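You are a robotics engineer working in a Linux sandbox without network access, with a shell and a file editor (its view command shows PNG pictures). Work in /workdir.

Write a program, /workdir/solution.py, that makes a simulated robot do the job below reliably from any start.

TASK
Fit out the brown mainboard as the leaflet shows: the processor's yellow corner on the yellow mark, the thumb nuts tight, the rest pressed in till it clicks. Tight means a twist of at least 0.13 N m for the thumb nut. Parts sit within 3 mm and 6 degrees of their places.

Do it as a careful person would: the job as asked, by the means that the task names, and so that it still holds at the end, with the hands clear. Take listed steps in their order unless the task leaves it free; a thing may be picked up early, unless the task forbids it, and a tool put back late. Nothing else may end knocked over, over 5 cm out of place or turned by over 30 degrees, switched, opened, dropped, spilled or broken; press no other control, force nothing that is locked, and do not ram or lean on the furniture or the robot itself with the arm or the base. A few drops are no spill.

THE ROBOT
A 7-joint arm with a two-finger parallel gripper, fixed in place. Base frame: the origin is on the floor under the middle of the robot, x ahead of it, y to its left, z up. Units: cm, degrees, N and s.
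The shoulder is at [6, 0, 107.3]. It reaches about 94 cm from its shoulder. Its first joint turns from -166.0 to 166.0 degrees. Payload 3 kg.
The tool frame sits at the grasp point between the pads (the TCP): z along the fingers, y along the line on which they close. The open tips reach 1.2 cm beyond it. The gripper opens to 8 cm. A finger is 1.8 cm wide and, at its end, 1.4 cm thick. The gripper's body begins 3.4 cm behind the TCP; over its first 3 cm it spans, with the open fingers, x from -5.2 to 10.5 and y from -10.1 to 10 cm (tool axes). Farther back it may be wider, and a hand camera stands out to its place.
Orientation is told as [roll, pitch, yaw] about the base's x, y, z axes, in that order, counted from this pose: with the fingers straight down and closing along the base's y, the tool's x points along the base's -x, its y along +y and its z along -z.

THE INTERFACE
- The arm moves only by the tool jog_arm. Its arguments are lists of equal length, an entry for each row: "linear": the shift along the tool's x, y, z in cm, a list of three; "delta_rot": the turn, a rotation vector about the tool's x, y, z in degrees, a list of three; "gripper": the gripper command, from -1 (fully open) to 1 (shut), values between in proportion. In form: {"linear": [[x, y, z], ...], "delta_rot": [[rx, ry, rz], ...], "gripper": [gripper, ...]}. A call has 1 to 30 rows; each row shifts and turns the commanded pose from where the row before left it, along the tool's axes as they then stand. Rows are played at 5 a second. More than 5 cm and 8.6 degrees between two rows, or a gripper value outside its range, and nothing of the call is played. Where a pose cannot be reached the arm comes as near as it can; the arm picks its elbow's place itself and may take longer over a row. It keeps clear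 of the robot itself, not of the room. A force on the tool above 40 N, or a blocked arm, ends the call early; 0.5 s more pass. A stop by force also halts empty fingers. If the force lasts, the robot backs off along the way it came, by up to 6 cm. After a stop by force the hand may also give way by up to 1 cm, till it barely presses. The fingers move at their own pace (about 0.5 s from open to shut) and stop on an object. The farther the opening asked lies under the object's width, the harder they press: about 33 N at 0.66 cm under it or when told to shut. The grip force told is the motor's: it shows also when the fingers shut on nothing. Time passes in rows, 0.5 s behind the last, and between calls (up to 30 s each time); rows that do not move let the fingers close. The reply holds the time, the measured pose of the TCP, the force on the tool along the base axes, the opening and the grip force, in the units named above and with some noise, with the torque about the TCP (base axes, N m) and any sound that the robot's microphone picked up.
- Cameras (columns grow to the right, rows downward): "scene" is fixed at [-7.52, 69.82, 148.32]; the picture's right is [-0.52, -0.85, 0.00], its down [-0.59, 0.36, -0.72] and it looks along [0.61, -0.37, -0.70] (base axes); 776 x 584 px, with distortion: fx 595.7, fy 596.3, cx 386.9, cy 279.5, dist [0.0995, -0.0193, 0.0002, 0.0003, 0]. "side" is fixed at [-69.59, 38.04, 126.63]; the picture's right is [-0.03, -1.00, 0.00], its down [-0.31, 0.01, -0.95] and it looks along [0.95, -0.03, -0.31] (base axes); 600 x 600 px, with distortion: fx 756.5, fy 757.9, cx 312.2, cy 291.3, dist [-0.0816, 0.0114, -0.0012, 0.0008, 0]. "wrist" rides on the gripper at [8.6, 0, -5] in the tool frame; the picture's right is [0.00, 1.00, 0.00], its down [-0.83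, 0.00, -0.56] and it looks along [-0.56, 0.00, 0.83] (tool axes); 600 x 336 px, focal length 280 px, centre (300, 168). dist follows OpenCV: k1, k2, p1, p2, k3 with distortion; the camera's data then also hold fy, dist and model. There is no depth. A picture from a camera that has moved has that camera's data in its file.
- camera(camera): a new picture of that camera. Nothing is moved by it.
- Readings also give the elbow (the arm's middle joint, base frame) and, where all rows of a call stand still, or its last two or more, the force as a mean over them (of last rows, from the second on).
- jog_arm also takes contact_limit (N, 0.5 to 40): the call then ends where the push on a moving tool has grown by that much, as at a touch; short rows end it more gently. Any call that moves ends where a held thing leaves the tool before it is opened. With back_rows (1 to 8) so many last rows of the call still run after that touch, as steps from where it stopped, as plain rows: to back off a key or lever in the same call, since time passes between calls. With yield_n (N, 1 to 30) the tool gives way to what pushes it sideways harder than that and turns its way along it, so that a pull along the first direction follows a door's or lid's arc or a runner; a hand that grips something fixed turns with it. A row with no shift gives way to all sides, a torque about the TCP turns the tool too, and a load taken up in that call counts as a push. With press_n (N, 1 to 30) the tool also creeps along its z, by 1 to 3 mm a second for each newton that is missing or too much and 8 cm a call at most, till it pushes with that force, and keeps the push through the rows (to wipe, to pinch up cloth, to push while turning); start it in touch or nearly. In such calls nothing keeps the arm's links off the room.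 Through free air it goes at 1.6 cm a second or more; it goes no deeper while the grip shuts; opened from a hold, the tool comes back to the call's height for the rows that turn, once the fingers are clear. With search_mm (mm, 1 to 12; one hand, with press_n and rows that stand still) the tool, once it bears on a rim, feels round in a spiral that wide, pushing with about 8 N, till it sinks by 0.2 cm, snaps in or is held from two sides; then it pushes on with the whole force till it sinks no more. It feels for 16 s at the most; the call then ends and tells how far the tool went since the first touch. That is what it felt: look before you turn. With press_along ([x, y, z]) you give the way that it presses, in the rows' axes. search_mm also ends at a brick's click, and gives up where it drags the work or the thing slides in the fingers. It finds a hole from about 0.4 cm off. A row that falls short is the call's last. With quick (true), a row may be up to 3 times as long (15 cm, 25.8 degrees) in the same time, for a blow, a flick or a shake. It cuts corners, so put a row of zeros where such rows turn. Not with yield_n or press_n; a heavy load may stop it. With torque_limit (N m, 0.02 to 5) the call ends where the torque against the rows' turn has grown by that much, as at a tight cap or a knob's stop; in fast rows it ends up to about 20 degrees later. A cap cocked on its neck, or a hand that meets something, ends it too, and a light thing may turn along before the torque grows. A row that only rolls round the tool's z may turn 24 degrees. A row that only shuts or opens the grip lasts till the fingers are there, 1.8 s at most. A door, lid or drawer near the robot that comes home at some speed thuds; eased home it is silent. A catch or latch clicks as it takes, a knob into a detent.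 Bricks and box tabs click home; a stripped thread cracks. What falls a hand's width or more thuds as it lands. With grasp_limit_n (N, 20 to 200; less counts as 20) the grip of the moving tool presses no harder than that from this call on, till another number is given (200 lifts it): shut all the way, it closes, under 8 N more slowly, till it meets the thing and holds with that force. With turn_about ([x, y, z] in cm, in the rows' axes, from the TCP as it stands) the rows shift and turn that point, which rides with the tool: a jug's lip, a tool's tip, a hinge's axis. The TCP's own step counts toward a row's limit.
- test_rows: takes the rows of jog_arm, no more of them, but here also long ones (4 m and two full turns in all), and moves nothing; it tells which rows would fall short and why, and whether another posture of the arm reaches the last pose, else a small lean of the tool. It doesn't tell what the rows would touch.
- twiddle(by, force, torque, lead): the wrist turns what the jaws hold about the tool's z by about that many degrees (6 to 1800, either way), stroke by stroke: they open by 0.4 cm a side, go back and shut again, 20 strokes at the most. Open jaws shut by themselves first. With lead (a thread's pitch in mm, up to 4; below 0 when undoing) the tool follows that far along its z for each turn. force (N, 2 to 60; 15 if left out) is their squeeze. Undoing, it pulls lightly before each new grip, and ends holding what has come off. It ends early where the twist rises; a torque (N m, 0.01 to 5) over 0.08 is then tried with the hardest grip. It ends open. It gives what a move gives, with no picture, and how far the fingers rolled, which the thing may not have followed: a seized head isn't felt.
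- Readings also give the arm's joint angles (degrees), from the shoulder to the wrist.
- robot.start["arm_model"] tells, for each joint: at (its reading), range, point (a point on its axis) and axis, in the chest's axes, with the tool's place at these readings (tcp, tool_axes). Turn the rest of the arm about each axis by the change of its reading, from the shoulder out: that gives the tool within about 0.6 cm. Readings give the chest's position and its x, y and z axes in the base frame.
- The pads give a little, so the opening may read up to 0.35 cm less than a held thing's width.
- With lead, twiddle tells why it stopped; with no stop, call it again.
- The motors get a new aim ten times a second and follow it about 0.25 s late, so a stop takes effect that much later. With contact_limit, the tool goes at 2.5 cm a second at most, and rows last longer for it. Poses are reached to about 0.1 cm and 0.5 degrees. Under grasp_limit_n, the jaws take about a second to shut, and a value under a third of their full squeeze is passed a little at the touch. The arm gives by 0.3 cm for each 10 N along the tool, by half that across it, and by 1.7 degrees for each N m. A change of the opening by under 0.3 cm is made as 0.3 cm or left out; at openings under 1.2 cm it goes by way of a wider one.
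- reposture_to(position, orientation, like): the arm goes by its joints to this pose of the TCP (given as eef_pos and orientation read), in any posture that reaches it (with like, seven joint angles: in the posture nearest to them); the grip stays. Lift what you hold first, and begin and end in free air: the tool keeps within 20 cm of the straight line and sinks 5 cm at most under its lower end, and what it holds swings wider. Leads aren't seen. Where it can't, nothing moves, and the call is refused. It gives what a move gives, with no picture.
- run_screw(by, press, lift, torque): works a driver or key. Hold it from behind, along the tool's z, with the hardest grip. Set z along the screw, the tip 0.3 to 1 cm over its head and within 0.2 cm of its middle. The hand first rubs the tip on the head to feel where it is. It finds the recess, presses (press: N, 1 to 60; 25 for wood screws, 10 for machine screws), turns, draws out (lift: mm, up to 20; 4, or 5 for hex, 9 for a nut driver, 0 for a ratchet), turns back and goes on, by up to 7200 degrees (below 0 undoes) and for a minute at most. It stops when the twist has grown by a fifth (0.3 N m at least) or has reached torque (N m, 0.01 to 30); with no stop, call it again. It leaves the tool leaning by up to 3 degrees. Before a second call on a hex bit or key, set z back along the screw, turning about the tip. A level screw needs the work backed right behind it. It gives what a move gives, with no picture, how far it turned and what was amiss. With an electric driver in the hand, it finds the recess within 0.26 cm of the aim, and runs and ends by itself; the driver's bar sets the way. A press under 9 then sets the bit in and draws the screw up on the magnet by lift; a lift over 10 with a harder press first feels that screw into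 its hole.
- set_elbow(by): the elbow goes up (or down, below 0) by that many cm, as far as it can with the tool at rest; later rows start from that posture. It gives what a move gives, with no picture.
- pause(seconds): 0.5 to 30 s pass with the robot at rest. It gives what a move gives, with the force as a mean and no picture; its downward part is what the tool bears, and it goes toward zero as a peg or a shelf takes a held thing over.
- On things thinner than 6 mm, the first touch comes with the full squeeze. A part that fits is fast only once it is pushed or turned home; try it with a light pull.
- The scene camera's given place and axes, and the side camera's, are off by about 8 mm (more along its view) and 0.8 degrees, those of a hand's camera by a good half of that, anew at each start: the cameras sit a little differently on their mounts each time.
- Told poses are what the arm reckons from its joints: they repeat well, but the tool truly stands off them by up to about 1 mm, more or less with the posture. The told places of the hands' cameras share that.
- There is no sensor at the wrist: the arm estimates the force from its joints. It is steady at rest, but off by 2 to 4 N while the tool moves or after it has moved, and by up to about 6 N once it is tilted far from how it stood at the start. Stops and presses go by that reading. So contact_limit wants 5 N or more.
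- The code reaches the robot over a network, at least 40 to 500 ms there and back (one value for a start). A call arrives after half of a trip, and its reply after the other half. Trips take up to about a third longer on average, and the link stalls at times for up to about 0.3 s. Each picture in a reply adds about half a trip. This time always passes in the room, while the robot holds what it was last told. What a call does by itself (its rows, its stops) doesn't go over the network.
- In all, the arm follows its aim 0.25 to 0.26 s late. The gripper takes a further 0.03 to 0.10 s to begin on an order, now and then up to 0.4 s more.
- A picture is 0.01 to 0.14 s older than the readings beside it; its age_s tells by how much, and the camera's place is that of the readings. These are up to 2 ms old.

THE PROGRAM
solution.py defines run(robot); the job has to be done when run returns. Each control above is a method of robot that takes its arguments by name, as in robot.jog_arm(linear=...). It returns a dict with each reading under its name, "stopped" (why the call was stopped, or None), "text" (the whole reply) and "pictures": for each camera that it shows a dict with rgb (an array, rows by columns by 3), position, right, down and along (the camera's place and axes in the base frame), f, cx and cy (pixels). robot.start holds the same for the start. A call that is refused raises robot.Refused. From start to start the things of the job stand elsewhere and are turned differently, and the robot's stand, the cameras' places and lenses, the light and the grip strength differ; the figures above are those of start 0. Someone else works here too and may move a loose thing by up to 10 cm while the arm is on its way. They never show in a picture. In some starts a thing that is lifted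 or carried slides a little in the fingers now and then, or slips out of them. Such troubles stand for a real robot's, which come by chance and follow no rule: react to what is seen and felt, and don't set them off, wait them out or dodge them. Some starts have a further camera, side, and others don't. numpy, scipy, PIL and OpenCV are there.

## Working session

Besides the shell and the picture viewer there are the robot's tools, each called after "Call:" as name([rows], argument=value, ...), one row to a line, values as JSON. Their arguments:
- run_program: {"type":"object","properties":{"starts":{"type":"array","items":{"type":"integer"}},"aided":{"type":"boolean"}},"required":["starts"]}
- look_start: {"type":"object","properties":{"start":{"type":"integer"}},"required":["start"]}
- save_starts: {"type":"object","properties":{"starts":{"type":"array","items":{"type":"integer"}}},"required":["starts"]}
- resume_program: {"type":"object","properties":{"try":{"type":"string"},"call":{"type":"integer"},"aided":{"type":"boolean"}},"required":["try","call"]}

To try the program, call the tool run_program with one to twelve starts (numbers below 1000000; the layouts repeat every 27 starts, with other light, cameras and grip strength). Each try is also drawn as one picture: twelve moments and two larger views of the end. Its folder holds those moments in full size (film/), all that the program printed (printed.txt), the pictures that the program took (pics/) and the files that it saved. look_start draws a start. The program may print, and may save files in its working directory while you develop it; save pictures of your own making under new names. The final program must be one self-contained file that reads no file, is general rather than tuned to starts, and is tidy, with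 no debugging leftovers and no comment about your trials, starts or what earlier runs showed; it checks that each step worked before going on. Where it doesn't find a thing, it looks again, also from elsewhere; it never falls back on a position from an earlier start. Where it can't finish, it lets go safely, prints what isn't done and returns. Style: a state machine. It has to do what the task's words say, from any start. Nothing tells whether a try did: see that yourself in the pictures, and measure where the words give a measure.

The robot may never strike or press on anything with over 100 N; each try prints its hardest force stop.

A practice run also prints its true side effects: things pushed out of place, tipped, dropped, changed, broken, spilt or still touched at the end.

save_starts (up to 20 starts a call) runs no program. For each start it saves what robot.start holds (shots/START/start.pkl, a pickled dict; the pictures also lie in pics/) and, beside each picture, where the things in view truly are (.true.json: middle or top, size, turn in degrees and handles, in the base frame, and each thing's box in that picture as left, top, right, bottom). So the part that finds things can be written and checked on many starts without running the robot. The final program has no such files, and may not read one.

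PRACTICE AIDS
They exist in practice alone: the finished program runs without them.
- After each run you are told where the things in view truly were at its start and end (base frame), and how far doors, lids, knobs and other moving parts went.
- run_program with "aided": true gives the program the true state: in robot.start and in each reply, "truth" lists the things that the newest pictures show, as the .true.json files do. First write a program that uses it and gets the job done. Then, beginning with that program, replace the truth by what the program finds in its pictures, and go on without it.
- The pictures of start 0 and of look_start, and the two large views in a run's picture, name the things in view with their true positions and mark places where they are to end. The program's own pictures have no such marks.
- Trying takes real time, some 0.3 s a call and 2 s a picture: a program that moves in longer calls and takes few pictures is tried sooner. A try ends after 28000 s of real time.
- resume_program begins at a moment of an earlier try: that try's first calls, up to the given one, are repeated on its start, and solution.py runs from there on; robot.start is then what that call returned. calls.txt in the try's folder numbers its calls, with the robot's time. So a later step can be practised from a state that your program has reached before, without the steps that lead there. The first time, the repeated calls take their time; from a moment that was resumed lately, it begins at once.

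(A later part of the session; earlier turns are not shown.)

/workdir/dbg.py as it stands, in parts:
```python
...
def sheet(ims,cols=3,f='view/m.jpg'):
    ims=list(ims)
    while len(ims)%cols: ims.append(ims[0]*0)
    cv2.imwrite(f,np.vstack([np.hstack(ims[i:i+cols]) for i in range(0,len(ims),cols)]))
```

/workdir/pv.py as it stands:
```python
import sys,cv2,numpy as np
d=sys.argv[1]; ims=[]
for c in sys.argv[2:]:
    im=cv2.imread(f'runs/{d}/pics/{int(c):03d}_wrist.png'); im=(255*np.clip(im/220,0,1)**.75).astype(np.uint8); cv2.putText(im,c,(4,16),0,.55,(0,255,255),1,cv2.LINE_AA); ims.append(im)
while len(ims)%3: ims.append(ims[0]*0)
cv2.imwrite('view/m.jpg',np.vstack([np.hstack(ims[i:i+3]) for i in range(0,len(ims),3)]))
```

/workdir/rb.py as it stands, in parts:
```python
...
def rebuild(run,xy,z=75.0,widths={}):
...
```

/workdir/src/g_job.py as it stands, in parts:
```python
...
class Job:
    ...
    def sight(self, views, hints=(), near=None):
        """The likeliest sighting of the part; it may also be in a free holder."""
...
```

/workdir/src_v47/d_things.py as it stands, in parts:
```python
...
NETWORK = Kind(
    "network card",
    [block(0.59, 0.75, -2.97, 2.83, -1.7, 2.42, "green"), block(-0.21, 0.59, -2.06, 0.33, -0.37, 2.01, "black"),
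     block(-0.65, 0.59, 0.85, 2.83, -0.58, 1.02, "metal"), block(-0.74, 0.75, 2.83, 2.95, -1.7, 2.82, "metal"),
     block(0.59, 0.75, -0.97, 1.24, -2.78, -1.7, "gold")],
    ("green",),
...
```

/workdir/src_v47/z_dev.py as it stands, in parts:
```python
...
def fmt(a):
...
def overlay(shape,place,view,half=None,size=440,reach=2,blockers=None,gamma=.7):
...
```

View /workdir/view/m.jpg

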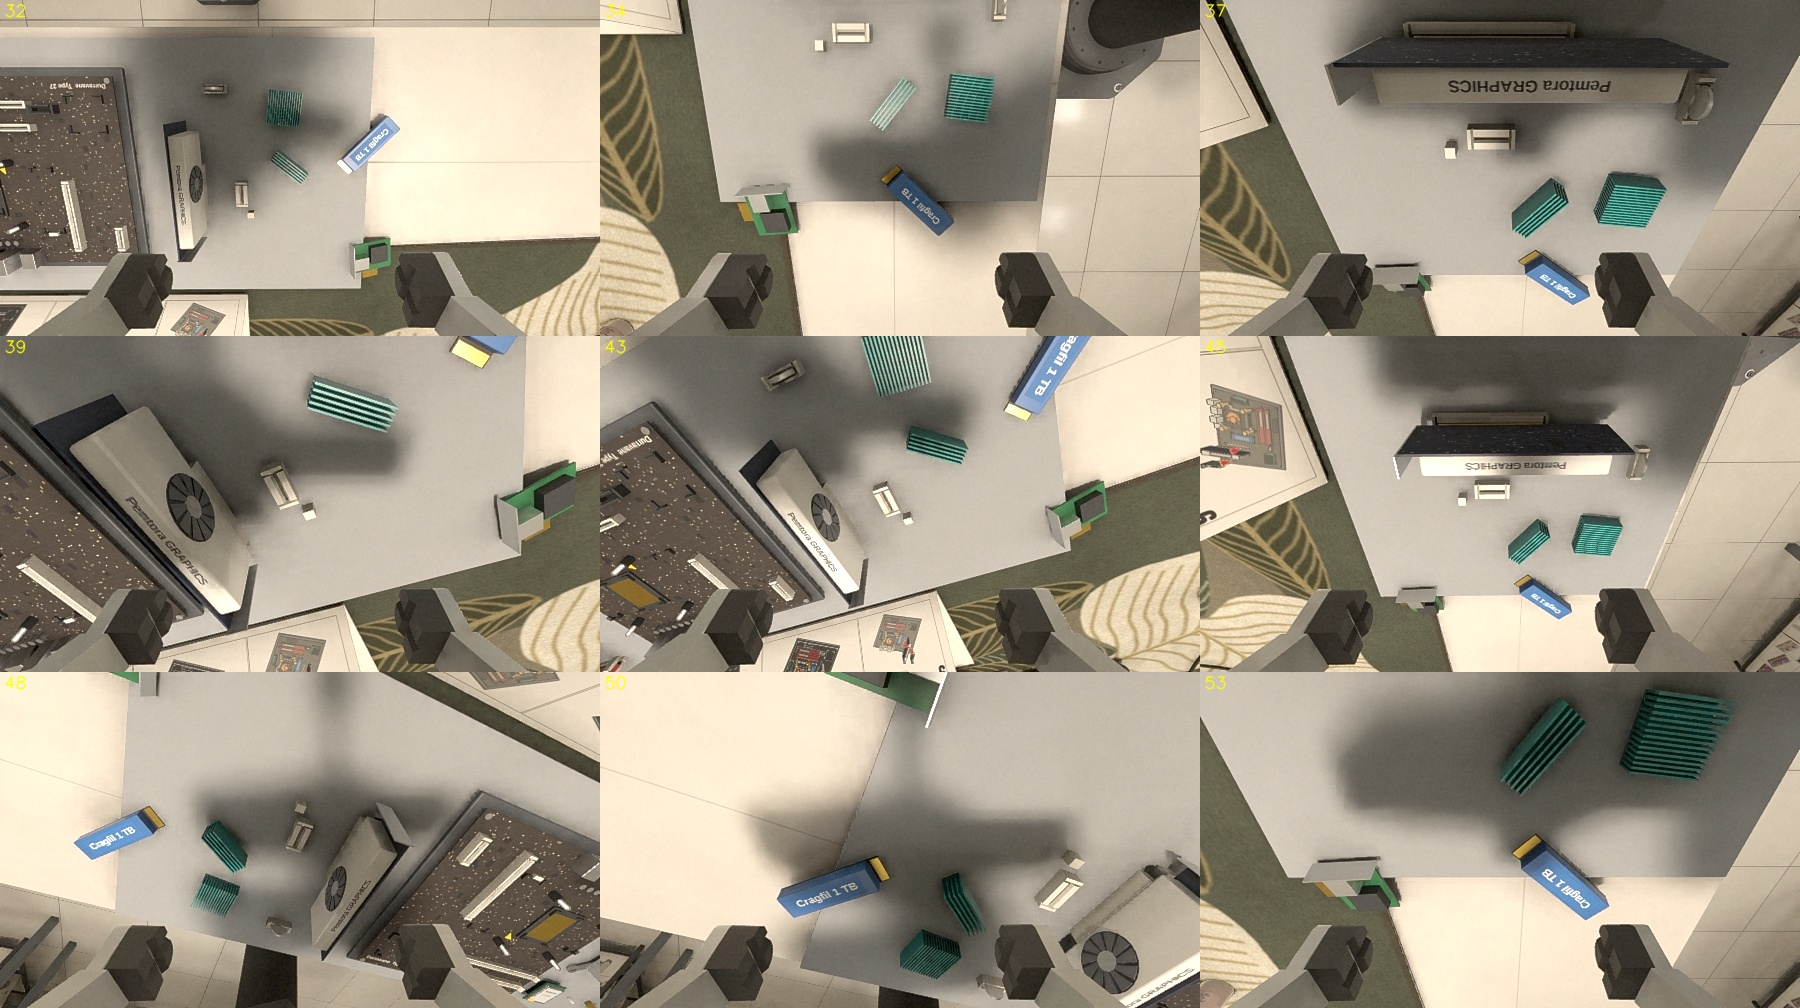

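```bash
cd /workdir && python pv.py 048_start92 169 171 173 176 179 181 183 186 188 191 194 196 198 206 223 2>&1 | tail -3; cat runs/048_start92/printed.txt
```

```text
Not done: network card
```

View /workdir/view/m.jpg

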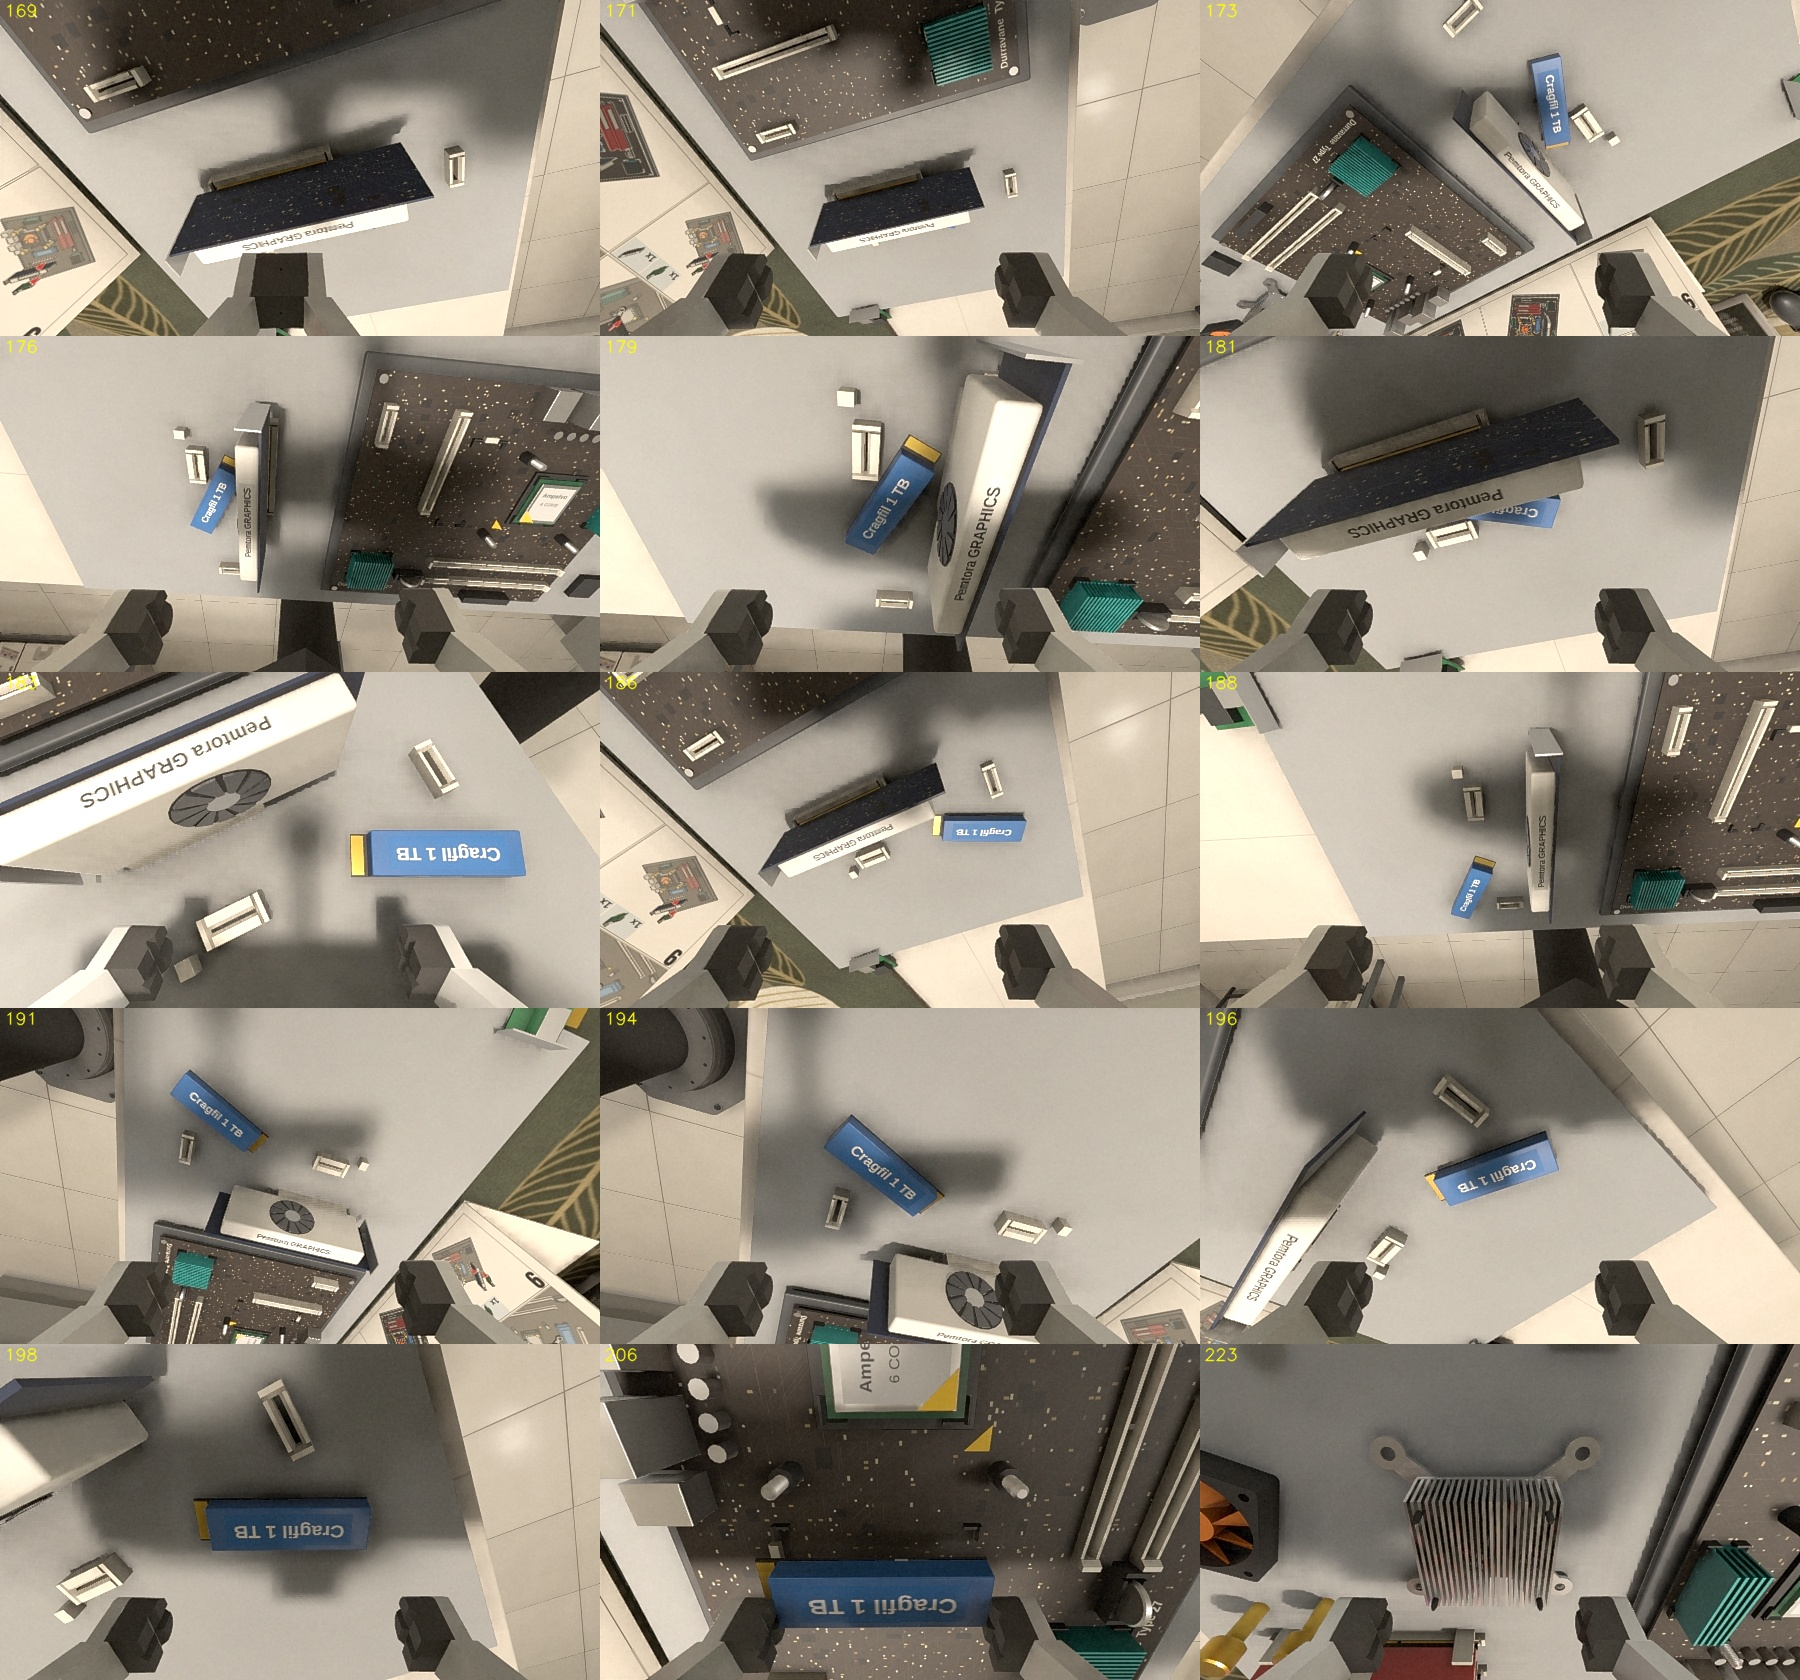

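```bash
cd /workdir && cat src/e_plan.py
```

```text
# ---------------------------------------------------------------------------------------------
# Planning: grasps, stops on the way, paths and viewpoints
# ---------------------------------------------------------------------------------------------

STEEPEST = 62.0                         # how far the fingers may lean from straight down
SKEWS = [[(0, 0)]] + [[(twist, roll), (-twist, -roll)] for twist, roll in     # how askew they may meet a part
                      ((5, 0), (9, 0), (14, 0), (0, 7), (19, 0), (0, 14), (26, 0), (0, 21))]
HOVER = 4.0                             # how far from a grasp, at least, the hand takes its last look
STOP_COST = 5.0                         # of setting a part down in between


def openings(width, skew=(0, 0)):
    """The openings with which a part of that width is met and is let go."""
    return min(max(width + 1.0 + np.hypot(*skew) / 40, 1.6), FULL_OPENING), min(max(width + 0.6, 1.3), FULL_OPENING)


def askew(tools, twist, roll):
    """The tool twisted about the vertical or rolled about its x, in the pads' middle. Where they can't meet a part
    squarely they meet it so, and square it as they shut."""
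    middles = tools @ pose(0.5 * Z)
    return pose(middles[..., :3, 3], turn(Z * twist) @ middles[..., :3, :3] @ turn(X * roll)) @ pose(-0.5 * Z)


@dataclass
class Grasps:
    """All ways to hold a kind of part."""
    tools: np.ndarray                   # the tool's poses in the part's frame
    widths: np.ndarray
    costs: np.ndarray
    contacts: np.ndarray                # the middle of where the pads bear
    groups: np.ndarray                  # the same number for grasps that differ only in place


@functools.lru_cache(maxsize=None)
def grasps_of(kind):
    rows = []
    depths = np.r_[0.3:2.0:0.12, 2.1:4.3:0.3]
    for hold in kind.holds:
        low, high = np.array(hold.span, float).reshape(3, 2).T
        middle, across, plane = (low + high) / 2, np.eye(3)[hold.axis], np.delete(np.eye(3), hold.axis, 0)
        half = plane @ (high - low) / 2
        lines = [(np.arange(n) + 0.5) / n * 2 * h - h for h, n in zip(half, np.clip(half * 24, 9, 60).astype(int))]
        face = np.array(list(itertools.product(*lines)))
        area = 4 * np.prod(half) / len(face)
        face = face[np.linalg.norm(face, axis=1) < hold.radius] @ plane
        enough = np.prod(np.minimum(2 * half, 1.4))
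        for angle in np.arange(0, 360 / (kind.turns[1] if across @ kind.turns[0] else 1), 7.5):
            along = turn(across * angle) @ plane[1]
            side = np.cross(across, along)
            offsets = np.linspace(-1, 1, 13) * (np.abs(face @ side).max() + 0.5)
            beside = np.abs(face @ side - offsets[:, None]) < 0.8
            tips = np.where(beside, face @ along, np.inf).min(1)[:, None] + depths
            bears = (beside[:, None] & (np.abs(face @ along - tips[..., None] + 0.9) < 0.8)).reshape(-1, len(face))
            places = (offsets[:, None, None] * side + (tips[..., None] - TIP) * along).reshape(-1, 3)
            share = np.minimum(bears.sum(1) * area / enough, 1)
            good = share > hold.share
            contacts = bears[good] @ face / bears[good].sum(1, keepdims=True)
            costs = (hold.cost + 2.5 * (1 - share[good]) + 0.8 * np.abs((contacts - places[good]) @ side)
                     + 0.12 * np.linalg.norm((middle + contacts) @ plane.T, axis=1))
            for flip in (1, -1):
                rows.append((pose(middle + places[good], np.array([flip * side, flip * across, along]).T),
                             np.full(good.sum(), (high - low) @ across), costs, middle + contacts,
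                             np.full(good.sum(), len(rows))))
    return Grasps(*(np.concatenate(column) for column in zip(*rows)))


def retreat(tools):
    """The way up and out of a grasp, which lies in the plane of the pads."""
    across = tools[..., :3, 1]
    return unit(Z - across * across[..., 2:])


def least_room(boxes, tools, obstacles, most):
    """For each pose of the tool, the room that boxes carried by it have."""
    return boxes.at(tools).room(obstacles, most).reshape(len(tools), -1).min(1)


def arm_cost(arm, tools, obstacles):
    """How awkward poses are for the arm; infinite where it can't reach them or has no room."""
    joints, reached, points = arm.solve(tools)
    links = np.stack([points[:, 5], (2 * points[:, 5] + points[:, 3]) / 3], 1).reshape(-1, 3)
    room = Boxes(pose(links), np.full((len(links), 3), 6.0)).room(obstacles, 1.0).reshape(-1, 2).min(1)
    spare = np.minimum(joints - arm.kinematics.low, arm.kinematics.high - joints)
    cost = np.maximum(1 - spare / 20, 0) ** 2 @ [1, 1, 1, 3, 1, 1, 1] + 0.3 * ((joints[:, 6] + 45) / 120) ** 2
    cost += np.clip((22 - joints[:, 5]) / 12, 0, 3)     # a straight wrist may turn over
    return np.where(reached & (room > 0), cost, np.inf)


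@dataclass
class Stance:
    """Poses that a part is taken from or may be put in, with what stands in the hand's way there."""
    role: str                           # "start", "seat", "spot" or "prop"
    poses: np.ndarray
    extra: np.ndarray                   # a cost for each pose
    obstacles: Boxes
    failed: list                        # poses of the tool that are better avoided
    skew: tuple = (0, 0)

    def lean_cost(self, kind, grasps, chosen):
        """For each grasp and pose: the cost of how the hand leans; infinite with the fingers in the ground."""
        ups, index = np.unique(np.c_[self.poses[:, 2].round(2), ground_height(self.poses[:, :3, 3])],
                               axis=0, return_inverse=True)
        tools = askew(grasps.tools[chosen], 0, self.skew[1])
        side, across, along, height = np.einsum("pj,gjk->kgp", ups[:, :4], tools)
        lean = np.degrees(np.arccos(np.clip(-along, -1, 1)))
        tips = height + TIP * along - 0.9 * np.abs(side) - (grasps.widths[chosen, None] / 2 + 1.4) * np.abs(across)
        ground = np.minimum(ups[:, 4], ups[:, 3] + (kind.shape.corners @ ups[:, :3].T).min(0))
        cost = np.where((lean < STEEPEST) & (tips > ground + 0.05), (lean / 32) ** 2 + 4 * across ** 2, np.inf)
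        if self.role == "seat":
            cost += 0.3 * np.linalg.norm((grasps.contacts[chosen] - kind.push)[:, :2], axis=1)[:, None]
        cost += np.abs(self.skew) @ [0.15, 0.4] * (1 + 1.5 * grasps.costs[chosen, None])
        return cost[:, index.ravel()] + self.extra

    def cost(self, arm, kind, grasps, chosen):
        """The whole cost for each grasp and pose, with the room for the hand and the arm's reach."""
        costs = self.lean_cost(kind, grasps, chosen)
        for width in np.unique(grasps.widths[chosen]):
            g, p = np.nonzero(np.isfinite(costs) & (grasps.widths[chosen] == width)[:, None])
            tools = askew(self.poses[p] @ grasps.tools[chosen[g]], *self.skew)
            fingers = finger_boxes(width, openings(width, self.skew)[self.role != "start"])
            for boxes, least, ample, lifts in ((fingers, 0.05, 0.35, (0, 1.2)), (HAND_BOXES, 0.3, 1.3, (0, 3))):
                if len(g):
                    room = np.min([least_room(boxes, shifted(tools, lift * retreat(tools)), self.obstacles, ample)
                                   for lift in lifts], 0)
                    costs[g, p] += np.where(room < least, np.inf, 1.5 * (1 - room / ample) ** 2)
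                    g, p, tools = (a[room >= least] for a in (g, p, tools))
            if len(g):
                costs[g, p] += arm_cost(arm, tools, self.obstacles)
            for failed in self.failed:
                unlike = np.linalg.norm((tools - failed)[:, :3] * [3, 3, 3, 0.7], axis=(1, 2))
                costs[g, p] += 2.5 * np.exp(-unlike ** 2)
        return costs


@dataclass
class Move:
    """One pick and place."""
    cost: float
    grasp: np.ndarray = None            # the tool in the part's frame
    width: float = 0.0
    start: np.ndarray = None
    end: np.ndarray = None
    role: str = ""
    skew: tuple = (0, 0)

    @property
    def tool(self):
        """Where the tool takes the part."""
        return askew(self.start @ self.grasp, *self.skew)


def costs_of(moves):
    return np.array([move.cost for move in moves])


def link(arm, kind, first, second):
    """The cheapest moves from one stance to another: a list with one for each pose of either."""
    grasps = grasps_of(kind)
    every = np.arange(len(grasps.costs))
    plain = grasps.costs + sum(s.lean_cost(kind, grasps, every).min(1, initial=np.inf) for s in (first, second))
    order = every[np.isfinite(plain)]
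    if first.role == "start":
        tools = askew((first.poses[:, None] @ grasps.tools[order]).reshape(-1, 4, 4), *first.skew)
        order = order[(arm.spare_reach(tools) > 0).reshape(len(first.poses), -1).any(0)]
    order = order[np.lexsort((plain[order], grasps.groups[order]))]
    rank = np.arange(len(order)) - np.searchsorted(grasps.groups[order], grasps.groups[order])
    order = order[np.argsort(plain[order] + 0.2 * np.sqrt(rank))]
    moves = [[Move(np.inf)] * len(s.poses) for s in (first, second)]
    few, many = sorted((first, second), key=lambda s: len(s.poses))
    best, work, size = np.inf, 0, int(np.clip(3000 / max(len(many.poses), 1), 20, 150))
    for chosen in np.split(order, range(size, len(order), size)):
        if not len(chosen) or best < plain[chosen].min() + 0.4 or work > 12000:
            break
        clear = np.zeros(len(chosen), bool)
        for width in np.unique(grasps.widths[chosen]):
            same = grasps.widths[chosen] == width
            hand = finger_boxes(width + 0.1, openings(width)[0]) + HAND_BOXES.grown(0.25)
            clear[same] = least_room(hand, grasps.tools[chosen[same]], kind.body, 0.1) > 0.01
        chosen = chosen[clear]
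        near = few.cost(arm, kind, grasps, chosen)
        work += near.size / 5
        chosen, near = chosen[np.isfinite(near).any(1)], near[np.isfinite(near).any(1)]
        if not len(chosen):
            continue
        far = many.cost(arm, kind, grasps, chosen)
        work += far.size
        tables = (near, far) if few is first else (far, near)
        for side, table in enumerate(tables):
            totals = table + (grasps.costs[chosen] + tables[1 - side].min(1))[:, None]
            for p, g in enumerate(totals.argmin(0)):
                if totals[g, p] < moves[side][p].cost:
                    a, b = (p, tables[1][g].argmin()) if side == 0 else (tables[0][g].argmin(), p)
                    moves[side][p] = Move(totals[g, p], grasps.tools[chosen[g]], grasps.widths[chosen[g]],
                                          first.poses[a], second.poses[b], second.role, first.skew)
                    best = min(best, totals[g, p])
    return moves


@dataclass
class Planner:
    """Plans the moves of one part among the others."""
    arm: Arm
    part: Part
    others: list
    board: np.ndarray                   # the board's pose
    aside: bool = False                 # the part is only to be put out of the way
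    more_rests: tuple = ()              # sides that it may be put down on though it isn't firm on them

    def __post_init__(self):
        self.kind = (LYING if self.part.lying else STANDING).get(self.part.kind, self.part.kind)
        self.standing = boxes_of(self.others, FURNITURE + BOARD_BOXES.at(self.board))
        self.obstacles = self.standing + GROUND

    def stance_at(self, role, places):
        """The stance of those given places that no loose part lies over."""
        free = []
        for place in places:
            over = [other for other in self.others if other.pose is not None and other.seat is None
                    and (role != "start" or other.pose[2, 3] > place[2, 3])]
            rising = shifted(np.array([place] * 3), np.outer([0.3, 1.5, 3], Z))
            if least_room(self.kind.body, rising, boxes_of(over), 1).min() > -0.08:
                free.append(place)
        poses = (np.reshape(free, (-1, 1, 4, 4)) @ self.kind.twins).reshape(-1, 4, 4)
        turned = 3 - np.sum(poses[:, :3, :3] * self.part.pose[:3, :3], (1, 2))
        return Stance(role, poses, 0.1 * turned * (self.kind is COOLER), self.obstacles, self.part.failed)

    def spots(self, rest):
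        """The stance of free spots on the mat, or on the table beside it, where the part can stand on that side."""
        kind = self.kind
        axes = turn(swing(rest, -Z))
        spots = np.array([(x, y) for x in np.r_[-53:-16:2.0, 17:38:2.0] for y in np.arange(-13, 12, 2.0)])
        poses = np.array([[kind.resting(spot, turn(Z * yaw) @ axes, level) for yaw in range(0, 360, 30)]
                          for spot, level in zip(spots, ground_height(spots))])
        corners = np.einsum("syij,cj->syci", poses[..., :2, :3], kind.body.corners()) + poses[..., None, :2, 3]
        same = ground_height(corners) == ground_height(spots)[:, None, None]
        level = np.all(same & (corners[..., 1] > MAT_SPAN[2]), 2)
        room = least_room(kind.body, poses.reshape(-1, 4, 4), self.standing, 4).reshape(level.shape)
        away = np.linalg.norm(spots - self.part.pose[:2, 3], axis=1)
        cost = (0.15 * np.abs(away - 14) if self.aside else 0.03 * away) + 0.8 * (ground_height(spots) < MAT)
        cost = np.where(level & (room > 1.0), cost[:, None] + 0.25 * (4 - room), np.inf)
        score, kept = np.minimum(cost, 5).mean(1) - 0.6 * (spots[:, 1] < -12), []
        while len(kept) < 8 and score.min() < 4.3:
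            kept.append(np.argmin(score))
            score[np.linalg.norm(spots - spots[kept[-1]], axis=1) < 6] = np.inf
        good = np.isfinite(cost[kept])
        poses = poses[kept][good]
        height = poses[:, 2, 3] - ground_height(poses[:, :3, 3])
        return Stance("spot", poses, cost[kept][good] + 2 * height * self.aside, self.obstacles, self.part.failed)

    def put_down(self, grasp, width):
        """The best pose to put the part down in, held as it is: where it came from, or a free spot."""
        held = Grasps(grasp[None], np.array([width]), np.zeros(1), np.zeros((1, 3)), np.zeros(1))
        back = Stance("spot", self.part.pose[None], np.array([0.0 if self.part.flat else 6.0]), self.obstacles, [])
        stances = [back] + [stance for stance in map(self.spots, self.kind.rests) if len(stance.poses)]
        costs = np.concatenate([stance.cost(self.arm, self.kind, held, np.arange(1))[0] for stance in stances])
        return np.concatenate([stance.poses for stance in stances])[costs.argmin()]

    def next_move(self, seats):
        """The part's next move towards one of the seats, by up to two stops, with the cost of the whole way."""
        arm, kind = self.arm, self.kind
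        start = self.stance_at("start", [self.part.pose])
        last = dataclasses.replace(self, others=[]) if self.aside else self
        goal = (last.stance_at("prop", kind.props) if kind.props else
                last.stance_at("seat", [self.board @ pose(seat) for seat in seats]))

        @functools.cache
        def stops():
            """The stances for stops, each with the cost of the way on from its poses."""
            found = [self.spots(rest) for rest in kind.rests + self.more_rests]
            return [(stop, costs_of(link(arm, kind, stop, goal)[0])) for stop in found if len(stop.poses)]

        @functools.cache
        def longer_way(k):
            """The cost of the way on from the poses of a stop, by one more stop."""
            first = stops()[k][0]
            ways = [costs_of(link(arm, kind, first, second)[0]) + STOP_COST + onward.min()
                    for second, onward in stops() if second is not first and np.isfinite(onward).any()]
            return np.min(ways + [stops()[k][1]], 0)

        best = Move(np.inf)
        for skews in SKEWS if len(start.poses) and len(goal.poses) else ():
            for start.skew in skews:
                if not self.aside:
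                    best = min(link(arm, kind, start, goal)[0] + [best], key=lambda move: move.cost)
                for k, (stop, onward) in enumerate(stops() if best.cost > STOP_COST + 4.5 else ()):
                    moves = link(arm, kind, start, stop)[1]
                    costs = costs_of(moves) + STOP_COST
                    if np.isfinite(costs).any() and not np.isfinite(costs + onward).any():
                        onward = longer_way(k)
                    costs += 0.3 * np.minimum(onward, 50) if self.aside else onward
                    if costs.min() < best.cost:
                        best = dataclasses.replace(moves[costs.argmin()], cost=costs.min())
            if best.cost < (6.0 if best.role == "seat" else np.inf):
                break
        return best


def way_out(arm, tool, part, obstacles):
    """The shift that takes the open hand clear of a part: back along the fingers if there is room, else up."""
    lengths = np.arange(0.5, 12.1, 0.5)
    hand = HAND_BOXES + finger_boxes(arm.opening)
    around = obstacles + part
    enough = min(least_room(hand, tool[None], around, 1)[0], 0.25) - 0.1
    for way in (-tool[:3, 2], unit(retreat(tool) - tool[:3, 2]), retreat(tool)):
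        tools = shifted(np.array([tool] * len(lengths)), np.outer(lengths, way))
        clear = (least_room(finger_boxes(0, arm.opening), tools, part, 1) > 0.9) & (lengths >= HOVER)
        count = np.argmax(clear) + 1 if clear.any() else len(lengths)
        if least_room(hand, tools[:count], around, 1).min() > enough and arm.solve(tools[count - 1])[1][0]:
            break
    return way * lengths[count - 1]


def route(arm, end, obstacles, load=None):
    """Poses that take the hand, and the boxes that it carries, over the obstacles to a pose; or None."""
    start = arm.tool
    boxes = HAND_BOXES + finger_boxes(min(arm.width, arm.opening) if load is None else arm.width, arm.opening)
    boxes = boxes if load is None else boxes + load
    needed = np.clip(least_room(boxes, np.array([start, end]), obstacles, 1).min() - 0.1, 0.3, 0.9)
    lowest = min(start[2, 3], end[2, 3])
    for detour in (0.0, 12.0, 24.0):
        for height in lowest + np.array([0, 1.5, 3, 5, 7.5, 10, 14, 19]):
            points = [shifted(t, Z * max(height - t[2, 3], 0)) for t in (start, end)]
            if detour:
                middle = arm.line(*points, 1.0, 2.0)
                middle = middle[len(middle) // 2]
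                inward = (arm.shoulder - middle[:3, 3]) * [1, 1, 0]
                points.insert(1, shifted(middle, unit(inward) * detour * np.sign(np.linalg.norm(inward) - 50)))
            over = np.array([p for a, b in zip(points, points[1:]) for p in arm.line(a, b, 1.5, 4.0)])
            from_ends = np.min([np.linalg.norm(over[:, :2, 3] - t[:2, 3], axis=1) for t in (start, end)], 0)
            wanted = np.minimum((needed if height == lowest else 1.0) + 0.15 * from_ends, 1.8)
            if np.any(least_room(boxes, over, obstacles, 2) < wanted):
                continue
            points = [start] + points + [end]
            path = [p for a, b in zip(points, points[1:]) if max(gap(a, b)) > 1e-6 for p in arm.line(a, b) + [b]]
            if not path or np.isfinite(arm_cost(arm, np.array(path[len(path) // 6:]), obstacles)).all():
                return path + [end]
    return None


def upright_over(arm, point, opening, obstacles):
    """The pose of the tool, fingers down and the TCP at a point, that has the most room; None if none has any."""
    tools = pose(point, np.array([tool_axes(yaw) for yaw in range(0, 360, 15)]))
    room = least_room(HAND_BOXES + finger_boxes(opening), tools, obstacles, 1)
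    costs = np.where(room > 0.05, arm_cost(arm, tools, obstacles) - room, np.inf)
    return tools[costs.argmin()] if np.isfinite(costs.min()) else None


def viewpoint(arm, target, distance, obstacles, yaw=None, tilt=0.0, others=()):
    """A pose of the tool, as near as may be to the wished one, from which the camera sees the target
    from another side than the other views do. None if there is none."""
    present = split_axes(arm.tool[:3, :3])[1] - 90
    wishes = np.array(list(itertools.product(np.arange(-180, 180, 22.5), (0, 12, 24, -12, -24, -36), (0, 2.5, 5, 9))))
    cost = np.abs(wishes) @ [1 / (150 if yaw is None else 45), 1 / 15, 1 / 3]
    wishes += [present if yaw is None else yaw, tilt, distance]
    axes = np.array([tool_axes(*wish[:2]) for wish in wishes]) @ CAMERA_MOUNT[:3, :3]
    eyes = target - axes[:, :, 2] * wishes[:, 2:]
    tools = pose(eyes, axes) @ inverse(CAMERA_MOUNT)
    for view in others:
        cost += np.maximum(55 - angle_between(eyes - target, view.eye - target), 0) / 12
    cost += 4 * (obstacles.cast(target + 0.8 * Z, eyes - target) < 1)
    for chosen in np.array_split(np.argsort(cost), 8):
        room = least_room(HAND_BOXES + finger_boxes(arm.opening), tools[chosen], obstacles, 1.5)
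        total = cost[chosen] + np.where(room > 1.4, arm_cost(arm, tools[chosen], obstacles), np.inf)
        if np.isfinite(total).any():
            return tools[chosen[total.argmin()]]
    return None
```

```bash
cd /workdir && cat > t67.py <<'E'
from rb import *
os.chdir('/tmp')
job,V=rebuild('048_start92',(50.5,38.6))
print('shoulder',job.arm.shoulder)
job.part=job.parts[-1]; ims=[]; print(job.part.kind.name)
vs=[V[n] for n in (43,45,48)]
s=job.sight(vs); print(fmt(s),fmt(s.pose))
vs=[V[50],V[53]]+vs
s=job.sight(vs,[s]); print(fmt(s),fmt(s.pose))
ims=[overlay(NETWORK.shape,s.pose,V[n]) for n in (32,34,39,43,50,53)]
pickle.dump(s,open('/workdir/runs/048_start92/net.pkl','wb'))
sheet(ims,3,'/workdir/view/m.jpg')
E
OMP_NUM_THREADS=1 python t67.py; cat dbg.py
```

```text
shoulder [ -4.16 -58.74  32.29]
network card
sight [sup 0.46 col 0.54 m 1.11 flat  at [20.  -8.4  1.4] up [ 0. -1. -0.]] network card
[sup 0.46 col 0.54 m 1.11 flat  at [20.  -8.4  1.4] up [ 0. -1. -0.]] [20.02 -8.44  1.35]r[-61.2  80.6 -80.6]
sight [sup 0.77 col 0.79 m 1.59 FREE  at [-35.4  17.6  -4.1] up [-0.6  0.8 -0.1]] network card
[sup 0.77 col 0.79 m 1.59 FREE  at [-35.4  17.6  -4.1] up [-0.6  0.8 -0.1]] [-35.41  17.58  -4.08]r[100.2 -50.3 -97.3]
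"""helpers: load a job from a states.pkl entry"""
import sys,os,pickle
exec(compile(open('/workdir/solution.py').read(),'solution.py','exec'))
K={k.name:k for k in KINDS}
def loadall(f):
    out=[]
    with open(f,'rb') as g:
        while True:
            try: out.append(pickle.load(g))
            except EOFError: return out
class Still:
    class Refused(Exception): pass
    def __init__(s,S): s.start=pickle.load(open(f'/workdir/shots/{S%27}/start.pkl','rb'))
def job_at(d,S,call):
    R=min(loadall(d+'/states.pkl'),key=lambda r:abs(r['call']-call)); job=Job(Still(S)); a=job.arm
    if os.path.exists(f'/workdir/shots/{S}/start.pkl'): a.kinematics=Kinematics(pickle.load(open(f'/workdir/shots/{S}/start.pkl','rb')))
    a.frame,a.mount,a.gains,job.board,a.opening=R['frame'],R['mount'],R['gains'],R['board'],R['opening']
    job.parts=[Part(K[n],p,flat=f,seat=s,done=d,moved_aside=m) for n,p,f,s,d,m in R['parts']]; DEV['job']=job
    return job
def put(arm,T):
    T=arm.frame@T; j=arm.kinematics.solve(T[None])[0][0]
    arm.reply=dict(arm.reply,**{'eef_pos':T[:3,3].tolist(),'orientation':Rotation.from_matrix(T[:3,:3]@DOWN.T).as_euler('xyz',True).tolist(),'joint angles':j.tolist()})
def views_of(d):
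    R=loadall(d+'/states.pkl')[0]; out={}; import glob,json
    files=[(np.array(json.load(open(f))['position']),int(os.path.basename(f).split('_')[0]),f[:-4]+'png') for f in sorted(glob.glob(d+'/pics/*_wrist.json'))]
    for c in loadall(d+'/cams.pkl'):
        f=min(files,key=lambda k:np.linalg.norm(k[0]-c['position'])+.001*abs(k[1]-c['call']))[2]
        c=dict(c,rgb=cv2.imread(f)[:,:,::-1]); C=inverse(R['frame'])@told_pose(c); tool=C@inverse(CAMERA_MOUNT)
        out[c['call']]=View(c,C@R['mount'],R['gains'],finger_boxes(c['width']).grown(.1).at(tool)); out[c['call']].tool=tool; out[c['call']].width=c['width']
    return out
def crop(v,p,half=11,W=400):
    c=v.project(np.array(p,float)); h=half*280/np.linalg.norm(v.eye-p); sc=W/2/h; A=np.array([[sc,0,W/2-sc*c[0]],[0,sc,W*3/8-sc*c[1]]])
    return cv2.warpAffine((255*np.clip(v.image/200,0,1)**.7).astype(np.uint8)[:,:,::-1],A,(W,W*3//4),flags=cv2.INTER_CUBIC)
def sheet(ims,cols=3,f='view/m.jpg'):
    ims=list(ims)
    while len(ims)%cols: ims.append(ims[0]*0)
    cv2.imwrite(f,np.vstack([np.hstack(ims[i:i+cols]) for i in range(0,len(ims),cols)]))
```

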